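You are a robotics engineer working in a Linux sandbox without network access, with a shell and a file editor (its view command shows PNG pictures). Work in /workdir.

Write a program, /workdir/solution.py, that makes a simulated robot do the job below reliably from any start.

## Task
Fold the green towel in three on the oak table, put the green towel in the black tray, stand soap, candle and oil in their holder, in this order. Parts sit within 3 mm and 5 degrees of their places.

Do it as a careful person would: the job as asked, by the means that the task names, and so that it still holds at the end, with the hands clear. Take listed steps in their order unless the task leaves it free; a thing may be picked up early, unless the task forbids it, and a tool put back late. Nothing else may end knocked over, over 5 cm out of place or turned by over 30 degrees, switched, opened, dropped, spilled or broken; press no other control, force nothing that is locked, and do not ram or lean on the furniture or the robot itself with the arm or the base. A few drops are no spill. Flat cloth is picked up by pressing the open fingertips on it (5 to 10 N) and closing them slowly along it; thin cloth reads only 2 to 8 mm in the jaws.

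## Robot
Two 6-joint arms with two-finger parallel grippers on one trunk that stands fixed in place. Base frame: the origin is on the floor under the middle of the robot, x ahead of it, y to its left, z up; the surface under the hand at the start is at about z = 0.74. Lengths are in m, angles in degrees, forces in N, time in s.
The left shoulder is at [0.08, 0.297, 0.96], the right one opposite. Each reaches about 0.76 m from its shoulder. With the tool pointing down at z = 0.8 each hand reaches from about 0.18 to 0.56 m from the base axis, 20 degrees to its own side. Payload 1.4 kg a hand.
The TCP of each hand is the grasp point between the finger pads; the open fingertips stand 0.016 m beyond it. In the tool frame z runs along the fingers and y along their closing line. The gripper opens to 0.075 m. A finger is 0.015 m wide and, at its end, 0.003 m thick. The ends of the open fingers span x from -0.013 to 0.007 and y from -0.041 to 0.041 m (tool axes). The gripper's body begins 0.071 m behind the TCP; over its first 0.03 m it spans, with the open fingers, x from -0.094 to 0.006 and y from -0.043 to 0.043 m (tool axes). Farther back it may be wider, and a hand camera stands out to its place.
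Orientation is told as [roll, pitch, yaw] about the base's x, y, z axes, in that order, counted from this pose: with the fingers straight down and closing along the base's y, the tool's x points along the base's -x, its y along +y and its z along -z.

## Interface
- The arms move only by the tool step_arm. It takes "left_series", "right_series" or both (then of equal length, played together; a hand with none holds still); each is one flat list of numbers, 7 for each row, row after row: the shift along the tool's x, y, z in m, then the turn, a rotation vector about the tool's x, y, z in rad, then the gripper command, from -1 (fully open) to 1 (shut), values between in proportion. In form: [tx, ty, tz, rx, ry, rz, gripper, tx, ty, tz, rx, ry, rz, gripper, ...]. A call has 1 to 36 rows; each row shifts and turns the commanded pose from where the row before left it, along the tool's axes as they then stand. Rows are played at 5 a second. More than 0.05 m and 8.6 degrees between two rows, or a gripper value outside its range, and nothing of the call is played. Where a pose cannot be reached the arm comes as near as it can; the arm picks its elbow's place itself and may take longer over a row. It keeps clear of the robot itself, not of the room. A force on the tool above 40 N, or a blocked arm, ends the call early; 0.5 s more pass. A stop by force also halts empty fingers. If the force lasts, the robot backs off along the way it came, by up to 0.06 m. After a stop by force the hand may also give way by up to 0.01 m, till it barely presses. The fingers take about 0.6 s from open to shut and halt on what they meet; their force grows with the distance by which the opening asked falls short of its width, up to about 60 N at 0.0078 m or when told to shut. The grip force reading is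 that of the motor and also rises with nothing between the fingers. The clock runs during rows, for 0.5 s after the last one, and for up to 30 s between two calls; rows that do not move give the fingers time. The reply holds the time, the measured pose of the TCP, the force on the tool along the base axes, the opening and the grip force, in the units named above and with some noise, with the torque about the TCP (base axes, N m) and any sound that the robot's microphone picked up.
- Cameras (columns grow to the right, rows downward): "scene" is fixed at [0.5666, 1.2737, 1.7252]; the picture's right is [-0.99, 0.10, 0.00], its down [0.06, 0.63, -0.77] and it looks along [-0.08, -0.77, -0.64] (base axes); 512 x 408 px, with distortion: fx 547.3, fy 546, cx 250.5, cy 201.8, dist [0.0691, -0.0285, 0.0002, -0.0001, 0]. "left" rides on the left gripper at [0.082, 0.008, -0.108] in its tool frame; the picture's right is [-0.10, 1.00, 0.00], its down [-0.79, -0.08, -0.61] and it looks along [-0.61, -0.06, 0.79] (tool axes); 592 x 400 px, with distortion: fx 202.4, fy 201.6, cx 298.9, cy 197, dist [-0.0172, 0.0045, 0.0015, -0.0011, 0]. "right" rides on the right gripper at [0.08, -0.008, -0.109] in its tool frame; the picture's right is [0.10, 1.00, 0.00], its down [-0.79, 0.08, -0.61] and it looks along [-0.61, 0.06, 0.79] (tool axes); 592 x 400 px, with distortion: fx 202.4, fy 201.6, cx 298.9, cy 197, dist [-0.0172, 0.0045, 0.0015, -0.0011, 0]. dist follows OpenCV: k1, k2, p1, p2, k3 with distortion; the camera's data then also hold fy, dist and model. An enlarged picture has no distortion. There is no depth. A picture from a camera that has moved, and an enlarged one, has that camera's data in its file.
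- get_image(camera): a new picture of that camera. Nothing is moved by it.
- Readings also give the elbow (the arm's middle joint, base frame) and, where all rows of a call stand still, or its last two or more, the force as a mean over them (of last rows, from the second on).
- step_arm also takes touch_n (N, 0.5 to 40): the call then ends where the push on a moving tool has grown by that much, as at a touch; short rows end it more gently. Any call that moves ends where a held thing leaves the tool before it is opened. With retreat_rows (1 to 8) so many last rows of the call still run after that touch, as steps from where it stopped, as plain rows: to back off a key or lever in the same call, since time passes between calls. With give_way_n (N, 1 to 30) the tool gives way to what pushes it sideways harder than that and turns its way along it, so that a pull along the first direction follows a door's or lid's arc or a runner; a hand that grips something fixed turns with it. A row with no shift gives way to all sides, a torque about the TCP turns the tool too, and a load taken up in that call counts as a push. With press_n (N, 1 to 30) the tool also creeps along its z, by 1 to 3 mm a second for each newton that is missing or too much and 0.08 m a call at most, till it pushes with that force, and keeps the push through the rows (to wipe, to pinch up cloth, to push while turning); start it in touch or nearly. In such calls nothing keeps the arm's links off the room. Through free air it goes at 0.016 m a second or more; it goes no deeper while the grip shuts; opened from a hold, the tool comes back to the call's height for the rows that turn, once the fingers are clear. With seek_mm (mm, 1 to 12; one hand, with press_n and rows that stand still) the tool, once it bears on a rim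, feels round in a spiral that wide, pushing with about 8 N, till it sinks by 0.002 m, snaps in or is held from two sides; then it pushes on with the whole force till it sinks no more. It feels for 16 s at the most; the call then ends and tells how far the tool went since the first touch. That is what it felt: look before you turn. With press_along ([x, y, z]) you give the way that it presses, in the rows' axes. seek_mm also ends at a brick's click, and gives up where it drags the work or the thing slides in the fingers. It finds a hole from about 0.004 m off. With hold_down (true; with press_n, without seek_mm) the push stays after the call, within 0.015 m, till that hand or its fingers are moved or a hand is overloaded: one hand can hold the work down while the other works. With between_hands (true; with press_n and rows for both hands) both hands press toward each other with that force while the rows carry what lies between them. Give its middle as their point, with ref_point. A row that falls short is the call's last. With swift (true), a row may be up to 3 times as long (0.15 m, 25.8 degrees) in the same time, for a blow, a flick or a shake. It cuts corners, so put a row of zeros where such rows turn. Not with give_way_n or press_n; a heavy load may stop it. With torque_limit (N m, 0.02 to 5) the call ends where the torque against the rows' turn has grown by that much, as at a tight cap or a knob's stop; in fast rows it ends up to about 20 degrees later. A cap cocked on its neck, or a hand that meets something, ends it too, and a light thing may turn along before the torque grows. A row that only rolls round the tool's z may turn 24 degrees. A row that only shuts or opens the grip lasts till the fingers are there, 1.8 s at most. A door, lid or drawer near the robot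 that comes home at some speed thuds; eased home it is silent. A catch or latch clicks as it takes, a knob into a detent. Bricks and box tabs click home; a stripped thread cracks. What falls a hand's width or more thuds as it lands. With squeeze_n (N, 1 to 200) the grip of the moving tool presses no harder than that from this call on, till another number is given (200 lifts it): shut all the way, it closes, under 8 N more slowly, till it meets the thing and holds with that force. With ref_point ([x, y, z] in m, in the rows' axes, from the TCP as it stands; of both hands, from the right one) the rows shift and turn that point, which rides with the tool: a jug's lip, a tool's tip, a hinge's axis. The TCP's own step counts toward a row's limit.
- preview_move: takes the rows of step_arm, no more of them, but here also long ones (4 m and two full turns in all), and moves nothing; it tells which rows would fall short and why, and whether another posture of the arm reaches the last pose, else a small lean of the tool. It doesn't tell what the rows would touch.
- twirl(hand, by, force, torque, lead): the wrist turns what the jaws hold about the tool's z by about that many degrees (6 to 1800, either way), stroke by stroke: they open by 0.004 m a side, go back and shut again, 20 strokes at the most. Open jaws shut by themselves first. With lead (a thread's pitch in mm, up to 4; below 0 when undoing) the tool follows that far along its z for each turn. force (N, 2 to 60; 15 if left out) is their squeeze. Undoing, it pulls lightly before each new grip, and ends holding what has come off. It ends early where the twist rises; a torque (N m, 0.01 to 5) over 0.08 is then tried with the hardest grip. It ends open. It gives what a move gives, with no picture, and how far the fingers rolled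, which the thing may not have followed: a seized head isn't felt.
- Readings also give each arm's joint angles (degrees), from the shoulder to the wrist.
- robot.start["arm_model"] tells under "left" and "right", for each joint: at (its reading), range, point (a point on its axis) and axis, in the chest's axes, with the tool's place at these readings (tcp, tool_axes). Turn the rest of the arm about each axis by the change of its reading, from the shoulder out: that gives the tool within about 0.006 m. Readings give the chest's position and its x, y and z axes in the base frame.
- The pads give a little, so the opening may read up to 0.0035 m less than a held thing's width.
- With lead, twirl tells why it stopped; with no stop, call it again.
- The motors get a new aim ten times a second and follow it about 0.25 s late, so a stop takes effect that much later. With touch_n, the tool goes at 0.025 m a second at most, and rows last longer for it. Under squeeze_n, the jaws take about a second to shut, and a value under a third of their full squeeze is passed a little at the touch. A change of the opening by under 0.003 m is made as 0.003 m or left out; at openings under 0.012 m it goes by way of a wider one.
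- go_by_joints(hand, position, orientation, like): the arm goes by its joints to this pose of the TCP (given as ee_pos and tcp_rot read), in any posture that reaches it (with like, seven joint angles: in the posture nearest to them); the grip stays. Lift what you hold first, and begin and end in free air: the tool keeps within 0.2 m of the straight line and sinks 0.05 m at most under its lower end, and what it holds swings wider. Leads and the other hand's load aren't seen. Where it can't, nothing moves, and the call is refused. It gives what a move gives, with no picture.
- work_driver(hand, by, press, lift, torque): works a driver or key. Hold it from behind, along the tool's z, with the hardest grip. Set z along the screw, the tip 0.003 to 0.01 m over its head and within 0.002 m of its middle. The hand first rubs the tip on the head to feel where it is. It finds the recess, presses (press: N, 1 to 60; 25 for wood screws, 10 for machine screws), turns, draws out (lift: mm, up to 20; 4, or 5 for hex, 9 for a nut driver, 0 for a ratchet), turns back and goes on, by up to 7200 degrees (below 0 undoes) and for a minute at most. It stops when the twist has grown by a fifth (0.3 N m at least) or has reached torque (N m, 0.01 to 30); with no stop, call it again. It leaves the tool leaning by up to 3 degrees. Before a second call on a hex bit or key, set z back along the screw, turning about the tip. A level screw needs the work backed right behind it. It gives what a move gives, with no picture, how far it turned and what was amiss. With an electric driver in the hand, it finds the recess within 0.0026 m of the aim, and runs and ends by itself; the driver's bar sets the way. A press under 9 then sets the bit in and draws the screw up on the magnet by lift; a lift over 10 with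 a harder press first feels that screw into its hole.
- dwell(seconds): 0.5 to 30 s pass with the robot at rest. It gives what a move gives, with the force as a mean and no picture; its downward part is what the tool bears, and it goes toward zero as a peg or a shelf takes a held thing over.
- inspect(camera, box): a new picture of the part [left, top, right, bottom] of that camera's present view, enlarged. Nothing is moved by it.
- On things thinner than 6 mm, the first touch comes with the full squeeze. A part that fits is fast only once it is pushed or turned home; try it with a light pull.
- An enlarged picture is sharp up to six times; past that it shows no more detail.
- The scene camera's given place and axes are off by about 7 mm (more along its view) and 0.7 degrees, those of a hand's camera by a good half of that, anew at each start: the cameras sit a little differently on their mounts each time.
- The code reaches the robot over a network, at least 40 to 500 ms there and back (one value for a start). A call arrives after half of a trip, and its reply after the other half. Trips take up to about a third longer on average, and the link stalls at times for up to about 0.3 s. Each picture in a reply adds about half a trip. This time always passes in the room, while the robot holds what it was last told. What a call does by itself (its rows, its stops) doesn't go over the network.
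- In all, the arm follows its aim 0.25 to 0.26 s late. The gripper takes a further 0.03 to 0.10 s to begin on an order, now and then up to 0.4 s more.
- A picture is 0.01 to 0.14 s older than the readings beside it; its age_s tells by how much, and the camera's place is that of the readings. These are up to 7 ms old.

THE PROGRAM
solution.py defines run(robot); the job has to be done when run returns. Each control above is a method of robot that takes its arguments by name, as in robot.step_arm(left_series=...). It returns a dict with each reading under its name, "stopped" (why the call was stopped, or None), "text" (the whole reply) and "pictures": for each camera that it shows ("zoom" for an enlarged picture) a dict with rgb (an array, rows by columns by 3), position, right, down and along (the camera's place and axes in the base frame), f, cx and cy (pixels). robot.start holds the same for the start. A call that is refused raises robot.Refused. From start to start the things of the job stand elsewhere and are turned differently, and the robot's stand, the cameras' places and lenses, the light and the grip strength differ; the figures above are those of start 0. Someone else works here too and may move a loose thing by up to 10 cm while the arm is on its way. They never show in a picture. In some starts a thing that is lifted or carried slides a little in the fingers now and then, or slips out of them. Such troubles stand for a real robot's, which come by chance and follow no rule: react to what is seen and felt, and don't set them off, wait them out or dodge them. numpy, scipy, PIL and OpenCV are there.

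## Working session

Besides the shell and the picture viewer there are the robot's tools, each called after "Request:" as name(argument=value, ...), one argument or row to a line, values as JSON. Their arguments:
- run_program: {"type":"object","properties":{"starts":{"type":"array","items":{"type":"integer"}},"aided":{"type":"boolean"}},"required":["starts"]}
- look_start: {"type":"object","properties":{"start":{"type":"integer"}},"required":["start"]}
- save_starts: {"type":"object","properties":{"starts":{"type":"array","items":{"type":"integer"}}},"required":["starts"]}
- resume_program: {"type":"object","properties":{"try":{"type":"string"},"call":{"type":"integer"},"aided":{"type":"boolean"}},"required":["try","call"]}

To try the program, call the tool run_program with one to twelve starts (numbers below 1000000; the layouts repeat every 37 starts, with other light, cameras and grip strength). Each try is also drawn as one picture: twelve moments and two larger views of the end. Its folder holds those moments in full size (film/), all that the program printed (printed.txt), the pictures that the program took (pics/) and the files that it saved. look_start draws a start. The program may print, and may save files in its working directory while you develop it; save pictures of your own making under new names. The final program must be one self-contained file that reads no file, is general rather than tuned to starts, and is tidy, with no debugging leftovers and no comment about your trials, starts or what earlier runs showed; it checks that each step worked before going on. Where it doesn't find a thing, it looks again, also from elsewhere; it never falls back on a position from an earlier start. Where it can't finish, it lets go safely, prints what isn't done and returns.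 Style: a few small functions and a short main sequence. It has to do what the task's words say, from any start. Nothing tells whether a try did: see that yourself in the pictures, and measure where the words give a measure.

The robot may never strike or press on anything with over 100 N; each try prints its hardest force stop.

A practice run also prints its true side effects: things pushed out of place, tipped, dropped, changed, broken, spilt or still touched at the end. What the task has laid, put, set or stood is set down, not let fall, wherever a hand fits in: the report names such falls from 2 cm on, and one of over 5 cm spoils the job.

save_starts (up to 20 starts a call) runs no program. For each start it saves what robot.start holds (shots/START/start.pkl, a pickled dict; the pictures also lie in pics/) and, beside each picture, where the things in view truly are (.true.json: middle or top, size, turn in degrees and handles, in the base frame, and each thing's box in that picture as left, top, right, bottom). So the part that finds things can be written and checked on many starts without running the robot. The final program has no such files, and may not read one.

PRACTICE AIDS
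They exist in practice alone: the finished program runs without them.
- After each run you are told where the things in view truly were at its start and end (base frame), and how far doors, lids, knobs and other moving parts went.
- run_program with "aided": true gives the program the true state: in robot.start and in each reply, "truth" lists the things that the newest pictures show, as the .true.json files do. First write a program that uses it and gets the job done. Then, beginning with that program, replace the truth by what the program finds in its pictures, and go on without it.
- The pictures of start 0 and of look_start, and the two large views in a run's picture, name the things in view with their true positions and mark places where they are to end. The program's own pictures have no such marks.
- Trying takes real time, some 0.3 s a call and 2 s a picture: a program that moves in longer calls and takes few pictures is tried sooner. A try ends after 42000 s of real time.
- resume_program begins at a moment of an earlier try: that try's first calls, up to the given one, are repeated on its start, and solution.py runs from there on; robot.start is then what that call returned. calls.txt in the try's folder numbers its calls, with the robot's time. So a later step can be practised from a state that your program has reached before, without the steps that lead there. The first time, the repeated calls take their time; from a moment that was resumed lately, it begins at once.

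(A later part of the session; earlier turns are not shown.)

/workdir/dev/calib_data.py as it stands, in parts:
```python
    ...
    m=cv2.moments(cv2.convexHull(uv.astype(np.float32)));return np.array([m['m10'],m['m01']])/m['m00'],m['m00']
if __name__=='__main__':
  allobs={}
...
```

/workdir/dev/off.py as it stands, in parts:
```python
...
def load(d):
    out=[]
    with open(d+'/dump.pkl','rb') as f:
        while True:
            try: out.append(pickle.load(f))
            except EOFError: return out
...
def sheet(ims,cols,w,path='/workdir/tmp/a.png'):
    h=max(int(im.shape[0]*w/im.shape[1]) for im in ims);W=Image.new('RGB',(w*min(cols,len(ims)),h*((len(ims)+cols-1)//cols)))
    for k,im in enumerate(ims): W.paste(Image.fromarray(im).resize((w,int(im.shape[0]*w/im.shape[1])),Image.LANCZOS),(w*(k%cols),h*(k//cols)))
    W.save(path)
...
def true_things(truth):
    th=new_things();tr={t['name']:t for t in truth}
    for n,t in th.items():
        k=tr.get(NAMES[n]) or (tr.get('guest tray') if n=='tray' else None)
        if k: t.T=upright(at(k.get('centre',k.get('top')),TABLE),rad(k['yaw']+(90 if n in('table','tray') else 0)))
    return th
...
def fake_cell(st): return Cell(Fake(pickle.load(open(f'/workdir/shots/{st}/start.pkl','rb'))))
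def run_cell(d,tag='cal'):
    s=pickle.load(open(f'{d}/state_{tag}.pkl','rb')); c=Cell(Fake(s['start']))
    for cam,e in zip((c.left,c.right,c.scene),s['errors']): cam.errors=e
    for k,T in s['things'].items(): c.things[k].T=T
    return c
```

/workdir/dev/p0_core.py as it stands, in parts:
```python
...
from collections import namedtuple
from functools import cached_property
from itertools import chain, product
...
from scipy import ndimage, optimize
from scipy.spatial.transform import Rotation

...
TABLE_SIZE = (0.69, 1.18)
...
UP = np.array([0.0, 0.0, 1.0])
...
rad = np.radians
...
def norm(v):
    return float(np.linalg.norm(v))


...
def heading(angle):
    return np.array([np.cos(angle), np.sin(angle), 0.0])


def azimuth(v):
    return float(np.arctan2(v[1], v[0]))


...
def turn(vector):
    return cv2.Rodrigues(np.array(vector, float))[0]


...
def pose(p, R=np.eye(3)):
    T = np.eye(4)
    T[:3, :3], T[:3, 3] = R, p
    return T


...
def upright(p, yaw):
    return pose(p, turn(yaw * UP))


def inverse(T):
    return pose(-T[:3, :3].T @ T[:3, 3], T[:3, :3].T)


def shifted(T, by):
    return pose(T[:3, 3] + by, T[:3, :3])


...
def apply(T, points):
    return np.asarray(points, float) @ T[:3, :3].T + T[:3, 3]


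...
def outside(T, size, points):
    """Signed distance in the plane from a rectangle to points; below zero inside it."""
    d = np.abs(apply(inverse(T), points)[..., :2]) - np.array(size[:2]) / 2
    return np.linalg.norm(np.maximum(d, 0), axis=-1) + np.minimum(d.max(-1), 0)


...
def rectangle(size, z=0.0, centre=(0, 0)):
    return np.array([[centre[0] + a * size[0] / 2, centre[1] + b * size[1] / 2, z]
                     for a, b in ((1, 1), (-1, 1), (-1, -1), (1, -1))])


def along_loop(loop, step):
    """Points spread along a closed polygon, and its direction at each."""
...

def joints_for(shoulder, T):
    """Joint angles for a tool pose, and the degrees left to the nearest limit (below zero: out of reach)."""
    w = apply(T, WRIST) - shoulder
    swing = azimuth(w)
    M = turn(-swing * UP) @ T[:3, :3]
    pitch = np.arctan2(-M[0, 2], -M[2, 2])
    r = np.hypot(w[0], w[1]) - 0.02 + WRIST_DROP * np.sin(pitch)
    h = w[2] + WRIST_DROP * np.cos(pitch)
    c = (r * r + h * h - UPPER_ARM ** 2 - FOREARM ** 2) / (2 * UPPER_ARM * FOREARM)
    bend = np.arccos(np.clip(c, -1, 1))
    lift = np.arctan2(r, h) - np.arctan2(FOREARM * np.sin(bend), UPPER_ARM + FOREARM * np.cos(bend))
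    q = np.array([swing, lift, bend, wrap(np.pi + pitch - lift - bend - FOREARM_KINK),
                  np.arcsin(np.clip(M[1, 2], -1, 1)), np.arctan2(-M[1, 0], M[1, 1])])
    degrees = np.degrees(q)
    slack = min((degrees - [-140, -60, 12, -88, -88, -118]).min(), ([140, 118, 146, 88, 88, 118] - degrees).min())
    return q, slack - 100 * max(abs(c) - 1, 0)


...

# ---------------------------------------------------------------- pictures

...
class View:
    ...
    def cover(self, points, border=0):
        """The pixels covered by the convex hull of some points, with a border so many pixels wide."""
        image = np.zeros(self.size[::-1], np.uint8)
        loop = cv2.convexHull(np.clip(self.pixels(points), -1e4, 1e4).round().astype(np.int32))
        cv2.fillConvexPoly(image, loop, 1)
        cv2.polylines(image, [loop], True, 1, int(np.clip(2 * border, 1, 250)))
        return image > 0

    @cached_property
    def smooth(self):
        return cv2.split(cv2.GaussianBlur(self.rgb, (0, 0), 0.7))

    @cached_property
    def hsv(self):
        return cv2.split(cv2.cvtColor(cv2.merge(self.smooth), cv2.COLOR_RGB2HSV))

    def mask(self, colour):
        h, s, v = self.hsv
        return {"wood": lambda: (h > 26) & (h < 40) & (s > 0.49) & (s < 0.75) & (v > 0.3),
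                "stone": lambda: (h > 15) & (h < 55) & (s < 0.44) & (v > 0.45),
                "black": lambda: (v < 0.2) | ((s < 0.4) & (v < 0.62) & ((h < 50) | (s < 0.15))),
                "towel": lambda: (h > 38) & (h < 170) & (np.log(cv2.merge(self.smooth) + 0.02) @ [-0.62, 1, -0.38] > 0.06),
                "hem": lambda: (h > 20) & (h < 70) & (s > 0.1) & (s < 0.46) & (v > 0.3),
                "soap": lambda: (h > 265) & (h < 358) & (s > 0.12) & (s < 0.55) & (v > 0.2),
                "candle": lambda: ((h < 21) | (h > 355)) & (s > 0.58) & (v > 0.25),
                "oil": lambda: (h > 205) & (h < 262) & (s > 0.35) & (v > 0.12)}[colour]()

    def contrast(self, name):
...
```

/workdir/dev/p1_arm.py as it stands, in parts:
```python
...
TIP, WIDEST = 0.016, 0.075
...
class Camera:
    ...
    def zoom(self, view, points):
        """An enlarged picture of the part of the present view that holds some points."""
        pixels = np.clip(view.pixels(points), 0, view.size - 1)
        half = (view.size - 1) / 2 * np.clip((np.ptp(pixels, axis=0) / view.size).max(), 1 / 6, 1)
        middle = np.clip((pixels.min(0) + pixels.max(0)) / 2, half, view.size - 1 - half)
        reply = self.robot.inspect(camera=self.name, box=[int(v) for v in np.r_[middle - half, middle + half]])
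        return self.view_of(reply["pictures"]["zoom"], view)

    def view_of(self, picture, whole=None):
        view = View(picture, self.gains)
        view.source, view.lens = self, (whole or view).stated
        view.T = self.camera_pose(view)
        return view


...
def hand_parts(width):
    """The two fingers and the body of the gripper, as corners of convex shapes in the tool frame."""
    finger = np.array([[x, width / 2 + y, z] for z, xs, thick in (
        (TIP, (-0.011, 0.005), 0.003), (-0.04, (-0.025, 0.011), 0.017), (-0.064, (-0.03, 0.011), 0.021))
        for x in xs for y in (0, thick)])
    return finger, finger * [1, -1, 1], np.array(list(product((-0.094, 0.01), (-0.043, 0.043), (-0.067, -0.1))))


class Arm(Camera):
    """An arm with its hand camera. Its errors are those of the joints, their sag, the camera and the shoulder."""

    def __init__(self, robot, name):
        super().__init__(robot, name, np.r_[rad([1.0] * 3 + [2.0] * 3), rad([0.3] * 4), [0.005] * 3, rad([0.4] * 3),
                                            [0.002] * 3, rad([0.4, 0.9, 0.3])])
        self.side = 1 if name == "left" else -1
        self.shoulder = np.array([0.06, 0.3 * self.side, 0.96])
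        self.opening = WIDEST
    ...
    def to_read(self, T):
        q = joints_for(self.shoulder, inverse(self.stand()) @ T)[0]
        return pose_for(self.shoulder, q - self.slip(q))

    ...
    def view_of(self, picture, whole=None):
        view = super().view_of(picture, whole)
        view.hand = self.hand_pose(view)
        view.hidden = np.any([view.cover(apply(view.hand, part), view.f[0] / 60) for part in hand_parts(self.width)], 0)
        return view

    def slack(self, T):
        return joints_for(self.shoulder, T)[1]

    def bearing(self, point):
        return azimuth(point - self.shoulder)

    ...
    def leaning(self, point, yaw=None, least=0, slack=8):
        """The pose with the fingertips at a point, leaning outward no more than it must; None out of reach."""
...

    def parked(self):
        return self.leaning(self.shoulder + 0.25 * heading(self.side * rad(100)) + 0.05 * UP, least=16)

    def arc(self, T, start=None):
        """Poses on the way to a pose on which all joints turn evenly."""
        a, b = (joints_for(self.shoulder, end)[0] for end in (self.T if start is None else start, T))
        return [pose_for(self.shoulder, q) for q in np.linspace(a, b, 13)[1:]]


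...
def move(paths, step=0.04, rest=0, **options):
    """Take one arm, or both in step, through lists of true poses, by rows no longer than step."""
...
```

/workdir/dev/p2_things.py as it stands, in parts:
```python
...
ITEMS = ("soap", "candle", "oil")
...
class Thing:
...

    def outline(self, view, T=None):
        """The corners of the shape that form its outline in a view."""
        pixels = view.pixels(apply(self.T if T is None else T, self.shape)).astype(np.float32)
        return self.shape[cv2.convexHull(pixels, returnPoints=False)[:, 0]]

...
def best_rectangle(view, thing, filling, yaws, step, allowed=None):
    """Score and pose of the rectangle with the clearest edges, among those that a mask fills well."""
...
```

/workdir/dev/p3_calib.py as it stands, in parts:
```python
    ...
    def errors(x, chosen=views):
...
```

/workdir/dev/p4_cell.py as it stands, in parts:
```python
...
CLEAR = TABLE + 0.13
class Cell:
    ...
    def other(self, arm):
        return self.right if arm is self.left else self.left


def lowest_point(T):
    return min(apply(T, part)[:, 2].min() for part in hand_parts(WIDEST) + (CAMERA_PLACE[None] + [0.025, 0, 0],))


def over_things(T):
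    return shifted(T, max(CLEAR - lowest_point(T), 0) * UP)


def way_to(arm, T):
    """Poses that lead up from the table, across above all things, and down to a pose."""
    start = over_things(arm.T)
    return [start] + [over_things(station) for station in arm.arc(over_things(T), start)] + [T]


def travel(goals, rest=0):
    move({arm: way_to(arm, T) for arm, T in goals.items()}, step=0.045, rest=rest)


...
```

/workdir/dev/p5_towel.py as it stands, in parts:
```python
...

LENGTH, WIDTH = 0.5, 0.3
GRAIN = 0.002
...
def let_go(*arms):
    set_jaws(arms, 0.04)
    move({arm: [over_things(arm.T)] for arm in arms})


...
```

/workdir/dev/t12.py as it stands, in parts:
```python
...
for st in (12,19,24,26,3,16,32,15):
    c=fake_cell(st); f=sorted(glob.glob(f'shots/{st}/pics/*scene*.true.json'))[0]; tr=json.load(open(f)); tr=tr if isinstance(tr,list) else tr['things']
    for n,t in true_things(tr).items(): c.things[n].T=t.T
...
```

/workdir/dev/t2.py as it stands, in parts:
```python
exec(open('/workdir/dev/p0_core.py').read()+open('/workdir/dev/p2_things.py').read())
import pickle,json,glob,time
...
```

View /workdir/tmp/a.png

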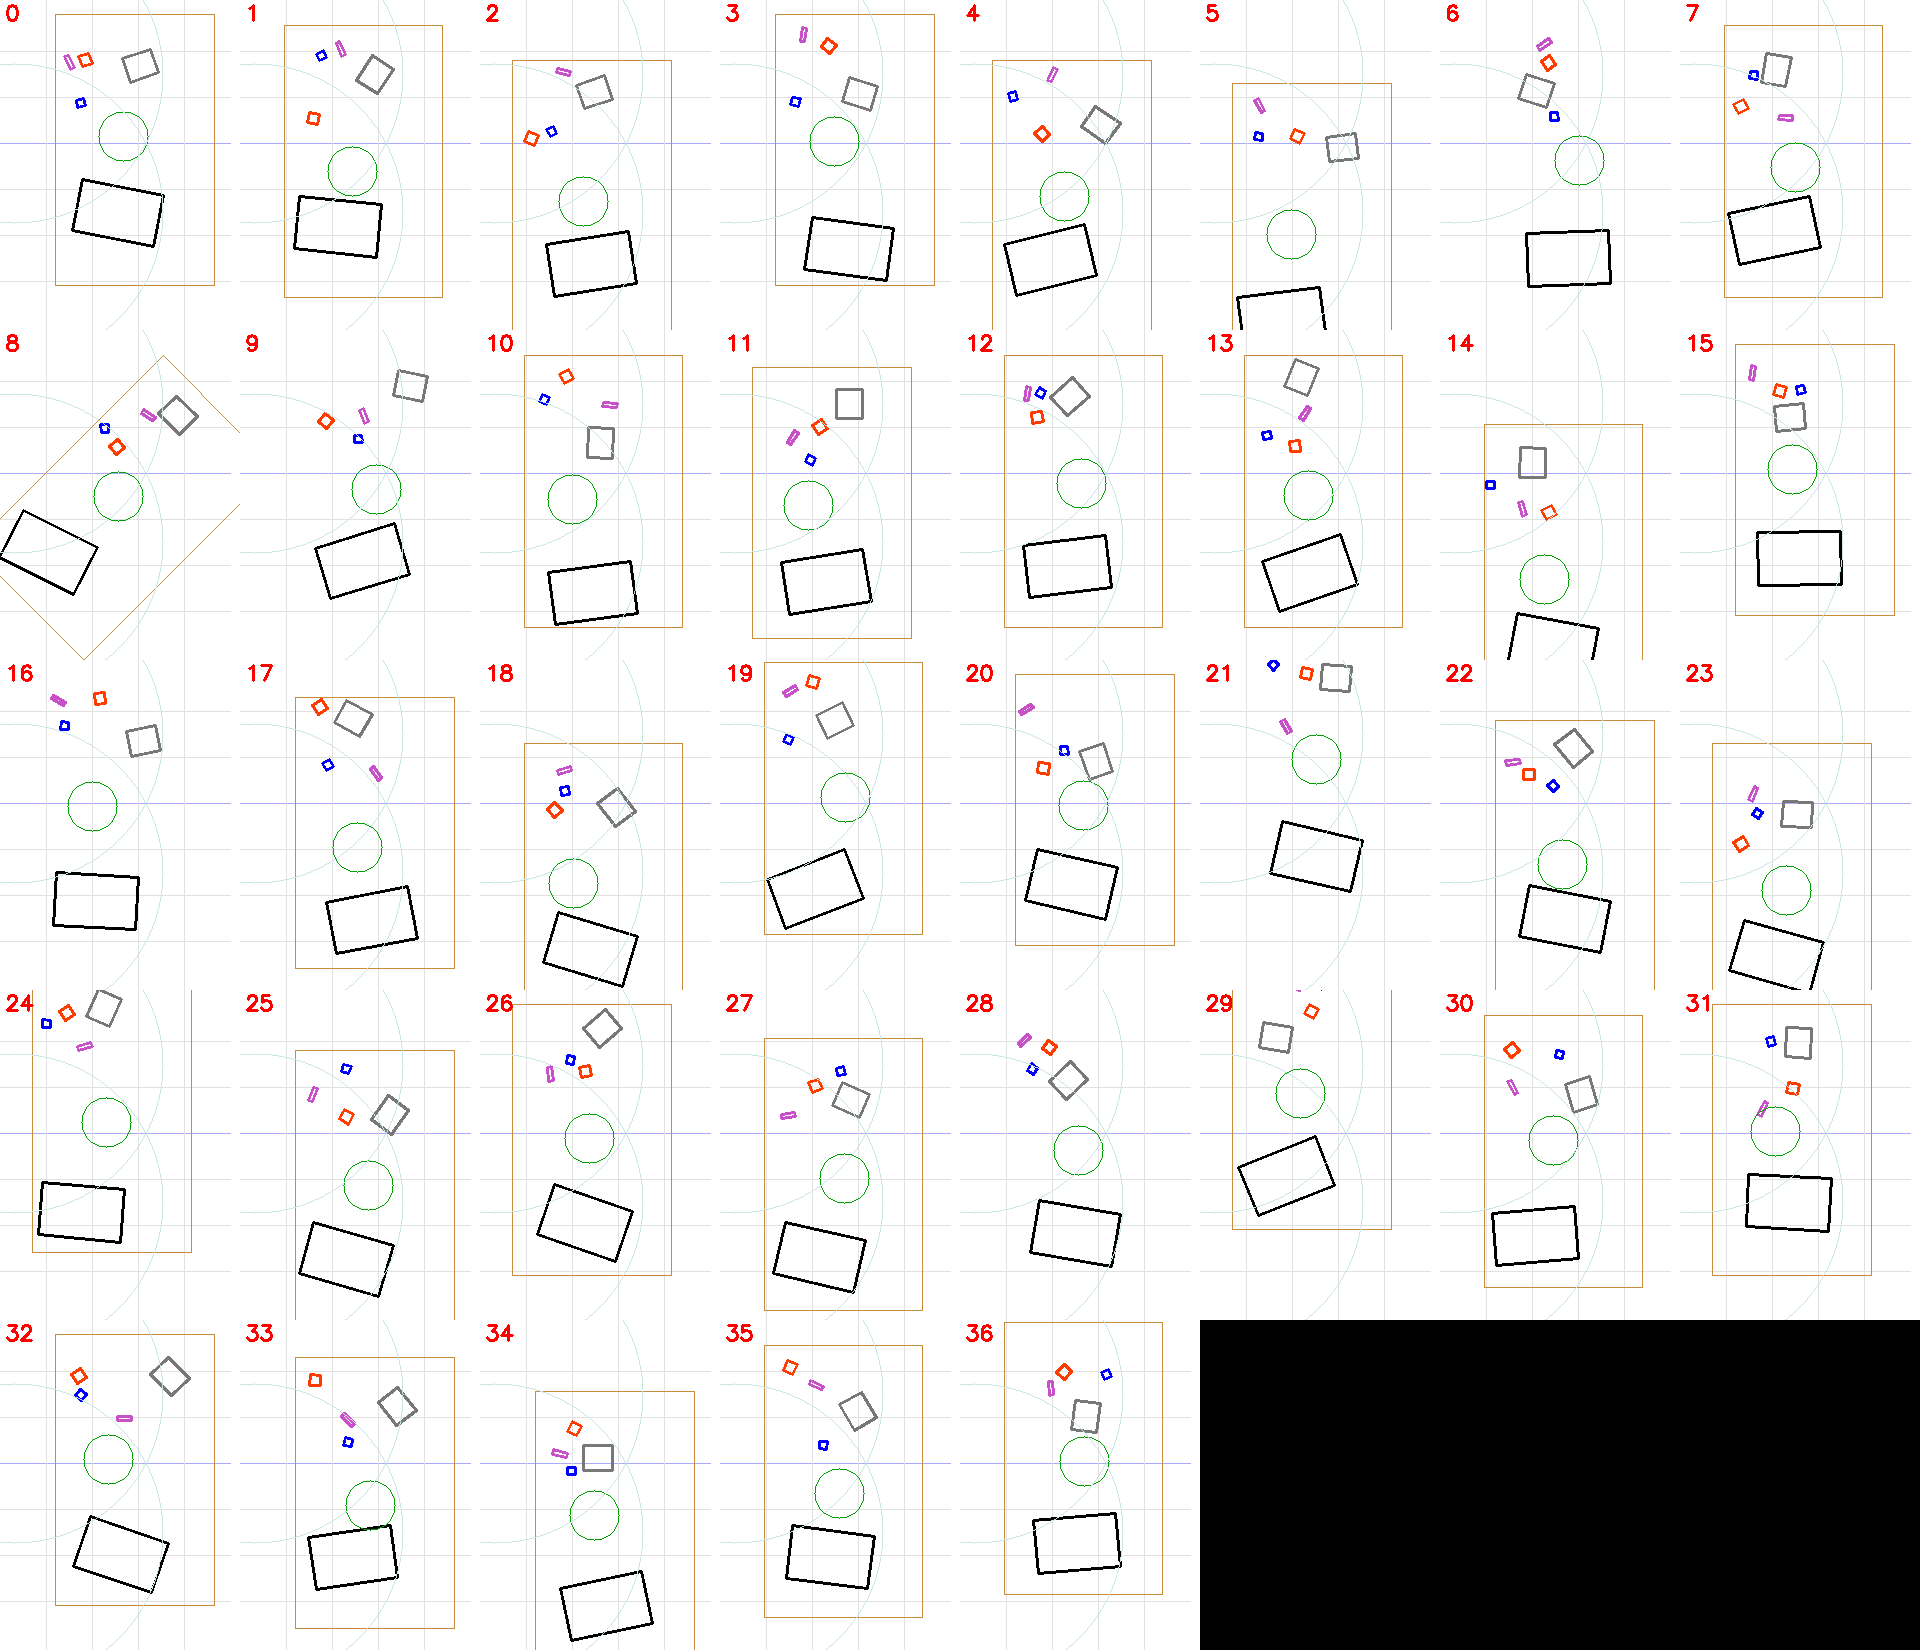

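```bash
cd /workdir && cat > dev/t14.py <<'E'
exec(open('/workdir/dev/off.py').read())
for st,p in ((19,(0.56,0.161,0.889)),(24,(0.549,0.158,0.887)),(16,(0.522,0.165,0.881))):
    c=run_cell(f'/workdir/runs/016_start{st}'); L=c.left
    T=L.leaning(np.array([0.54,p[1],0.765]),rad(-90)); U=over_things(T)
    print(st,'release slack',L.slack(T).round(1),'raised',L.slack(U).round(1),np.degrees(joints_for(L.shoulder,L.to_read(U))[0]).round(0))
E
python dev/t14.py; ls runs/016_start26/pics | tail -20 | tr '\n' ' '
```

```text
19 release slack 19.0 raised -15.7 [-22.  70.   2.  92.   0. -70.]
24 release slack 18.1 raised -16.5 [-22.  71.   0.  93.   1. -69.]
16 release slack 20.1 raised -14.6 [-21.  71.   1.  95.  -2. -69.]
108_scene.json 108_scene.png 114_left.json 114_left.png 115_right.json 115_right.png 126_scene.json 126_scene.png 127_zoom.json 127_zoom.png 129_scene.json 129_scene.png 136_right.json 136_right.png 139_scene.json 139_scene.png 140_zoom.json 140_zoom.png 141_scene.json 141_scene.png 
```

```bash
cd /workdir && python - <<'E'
import re
def sub(f,a,b,n=1):
    s=open(f).read(); assert a in s,(f,a); open(f,'w').write(s.replace(a,b) if n==0 else s.replace(a,b,n))
sub('dev/p0_core.py','from functools import cached_property','from functools import cached_property, lru_cache')
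sub('dev/p0_core.py','from scipy.spatial.transform import Rotation','from scipy.spatial import ConvexHull\nfrom scipy.spatial.transform import Rotation')
sub('dev/p0_core.py','def joints_for(shoulder, T):','def joints_for(shoulder, T, offsets=0.0):')
sub('dev/p0_core.py','degrees = np.degrees(q)','degrees = np.degrees(q - offsets)')
sub('dev/p1_arm.py','return joints_for(self.shoulder, T)[1]','return joints_for(self.shoulder, T, self.errors[:6])[1]')
sub('dev/p1_arm.py','''class Arm(Camera):''','''CAMERA_BODY = np.array(list(product((0.062, 0.108), (-0.03, 0.03), (-0.097, -0.145))))


@lru_cache(None)
def hand_faces(width):
    return [ConvexHull(part).equations for part in hand_parts(width) + (CAMERA_BODY,)]


def clearance(T, width, points):
    """How far a hand with this opening keeps from some points."""
    local = apply(inverse(T), points)
    return min((local @ faces[:, :3].T + faces[:, 3]).max(1).min(initial=1.0) for faces in hand_faces(round(width, 3)))


def lowest_point(T):
    return apply(T, np.vstack(hand_parts(WIDEST) + (CAMERA_BODY,)))[:, 2].min()


class Arm(Camera):''')
sub('dev/p1_arm.py','''    def parked(self):''','''    def raised(self, T, height):
        """A pose lifted till the whole hand is above a height, leaning outward where the reach asks for it."""
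        axis, least = heading(self.bearing(T[:3, 3]) - np.pi / 2), min(self.slack(T), 6)
        leant = [pose(T[:3, 3], turn(lean * axis) @ T[:3, :3]) for lean in rad(range(0, 60, 3))]
        lifted = (shifted(U, max(height - lowest_point(U), 0) * UP) for U in leant)
        return next((U for U in lifted if self.slack(U) >= least - 0.01), shifted(T, max(height - lowest_point(T), 0) * UP))

    def parked(self):''')
s=open('dev/p4_cell.py').read()
a=s.index('def lowest_point'); b=s.index('def travel')
s=s[:a]+'''def way_to(arm, T):
    """Poses that lead up from the table, across above all things, and down to a pose."""
    start = arm.raised(arm.T, CLEAR)
    return [start] + [arm.raised(station, CLEAR) for station in arm.arc(arm.raised(T, CLEAR), start)] + [T]


'''+s[b:]
s=s.replace('''        return self.right if arm is self.left else self.left
''','''        return self.right if arm is self.left else self.left

    def obstacles(self, *left_out):
        return np.vstack([thing.skin for thing in self.things.values() if thing not in left_out + (self.table,)])
''')
open('dev/p4_cell.py','w').write(s)
sub('dev/p2_things.py','''    def outline(self, view, T=None):''','''    @cached_property
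    def own_skin(self):
        loop = self.shape[cv2.convexHull(self.shape[:, :2].astype(np.float32), returnPoints=False)[:, 0]] * [1, 1, 0]
        points = along_loop(loop, 0.008)[0]
        return np.vstack([points + z * UP for z in np.arange(self.size[2], 0, -0.015)] + [points / 2 + self.size[2] * UP])

    @property
    def skin(self):
        """Points all over its surface."""
        return apply(self.T, self.own_skin)

    def outline(self, view, T=None):''')
sub('dev/p5_towel.py','move({arm: [over_things(arm.T)] for arm in arms})','move({arm: [arm.raised(arm.T, CLEAR)] for arm in arms})')
E
cat > dev/t15.py <<'E'
exec(open('/workdir/dev/off.py').read())
# camera body outline over the real hand
d='/workdir/runs/016_start26'; c=run_cell(d)
import re
for f in sorted(glob.glob(d+'/pics/*zoom.json'))[-6:]: print(f, {k:v for k,v in json.load(open(f)).items() if k in('f','along')})
E
python dev/t15.py; grep -n "" runs/016_start26/calls.txt | sed -n '105,110p'; ls runs/016_start26/film
```

```text
/workdir/runs/016_start26/pics/066_zoom.json {'along': [-0.0219, -0.5558, -0.831], 'f': 1302.2}
/workdir/runs/016_start26/pics/067_zoom.json {'along': [-0.0219, -0.5558, -0.831], 'f': 3301.0}
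/workdir/runs/016_start26/pics/069_zoom.json {'along': [-0.0219, -0.5558, -0.831], 'f': 1672.0}
/workdir/runs/016_start26/pics/107_zoom.json {'along': [-0.0219, -0.5558, -0.831], 'f': 1397.9}
/workdir/runs/016_start26/pics/127_zoom.json {'along': [-0.0219, -0.5558, -0.831], 'f': 1143.5}
/workdir/runs/016_start26/pics/140_zoom.json {'along': [-0.0219, -0.5558, -0.831], 'f': 1374.1}
105:105 177.3 s step_arm
106:106 178.2 s step_arm
107:107 178.3 s get_image
108:108 178.3 s inspect
109:109 184.1 s step_arm
110:110 184.2 s get_image
00_0s.png
01_16s.png
02_37s.png
03_57s.png
04_80s.png
05_96s.png
06_110s.png
07_136s.png
08_148s.png
09_178s.png
10_216s.png
11_222s.png
```

```bash
cd /workdir && python - <<'E'
s=open('dev/p5_towel.py').read()
s=s.replace('LENGTH, WIDTH = 0.5, 0.3','LENGTH, WIDTH = 0.48, 0.29')
open('dev/p5_towel.py','w').write(s)
E
cat > dev/p6_lane.py <<'E'


# ---------------------------------------------------------------- where to fold

THIRD = LENGTH / 3
HOLD = WIDTH / 2 - 0.02


def patch(lane, near, far, right=-WIDTH / 2, left=WIDTH / 2):
    """Pose and size of a rectangle in a lane."""
    return lane @ pose([(near + far) / 2, (left + right) / 2, 0]), (far - near, left - right)


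def in_the_way(cell, lane, points):
    return outside(*patch(lane, -0.12, 2 * THIRD + 0.1, -0.5, WIDTH / 2 + 0.12), points) < 0


def lane_cost(cell, lane):
    """How poorly a lane suits: for want of room or reach, or for the items that stand in it."""
    place, size = patch(lane, 0, 2 * THIRD + 0.02)
    corners = apply(place, rectangle(size))
    rim = -outside(cell.table.T, TABLE_SIZE, corners).max()
    if rim < 0.02 or corners[:, 0].min() < 0.2:
        return np.inf
    room = [outside(place, size, thing.skin).min() for thing in (cell.tray, cell.holder)]
    reach = max(norm((apply(lane, [2 * THIRD, arm.side * HOLD, 0]) - arm.shoulder)[:2]) for arm in cell.arms)
    items = sum(in_the_way(cell, lane, cell.things[name].middle) for name in ITEMS)
    wants = np.maximum(0, [0.05 - rim, 0.25 - corners[:, 0].min(), 0.03 - room[0], 0.05 - room[1], reach - 0.54]) / 0.02
    return (wants ** 2) @ [2, 1, 3, 1.5, 0.3] + 0.5 * items + 3 * abs(azimuth(lane[:3, 0]))


def choose_lane(cell):
    """Where to lay the towel out: the middle of its near edge, with x pointing along it, away from the robot."""
    lanes = [upright([x, y, 0], rad(yaw)) for x, y, yaw in product(
        np.arange(0.22, 0.42, 0.01), np.arange(-0.36, 0.25, 0.01), range(-40, 41, 5))]
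    return min(lanes, key=lambda lane: lane_cost(cell, lane))
E
cat > dev/t16.py <<'E'
exec(open('/workdir/dev/off.py').read())
ims=[]
def true_cell(st):
    c=fake_cell(st); f=sorted(glob.glob(f'shots/{st}/pics/*scene*.true.json'))[0]; tr=json.load(open(f)); tr=tr if isinstance(tr,list) else tr['things']
    for n,t in true_things(tr).items(): c.things[n].T=t.T
    if c.table.T is None: c.table.T=cell_table(c)
    return c,tr
def cell_table(c):
    v=c.scene.view_of(c.robot.start['pictures']['scene'])
    return best_rectangle(v, c.table, v.mask("wood") * 0.5, rad(np.arange(-60, 61, 2)), 0.012)[1]
if __name__=='__main__':
  for st in range(37):
    c,tr=true_cell(st); t0=time.time(); lane=choose_lane(c)
    im=np.full((250,180,3),255,np.uint8)
    px=lambda p:(np.stack([(np.asarray(p)[...,0]+0.0)*180,(0.62-np.asarray(p)[...,1])*180],-1)).round().astype(np.int32)
    for n,col in (('table',(200,140,60)),('tray',(0,0,0)),('holder',(120,120,120)),('soap',(200,80,200)),('candle',(255,60,0)),('oil',(0,0,255))):
        t=c.things[n]; cv2.polylines(im,[px(apply(t.T,rectangle(t.size)))],True,col,2 if n!='table' else 1)
    P,S=patch(lane,0,2*THIRD); cv2.polylines(im,[px(apply(P,rectangle(S)))],True,(0,160,0),1)
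    reach=[norm((apply(lane, [2 * THIRD, arm.side * HOLD, 0]) - arm.shoulder)[:2]) for arm in c.arms]
    cv2.putText(im,'%d c%.0f r%.2f n%d'%(st,lane_cost(c,lane),max(reach),sum(in_the_way(c,lane,c.things[n].middle) for n in ITEMS)),(3,14),0,0.5,(255,0,0),1); ims.append(im)
  print(time.time()-t0); sheet(ims,10,180)
E
python dev/t16.py
```

```text
3.4210071563720703
```

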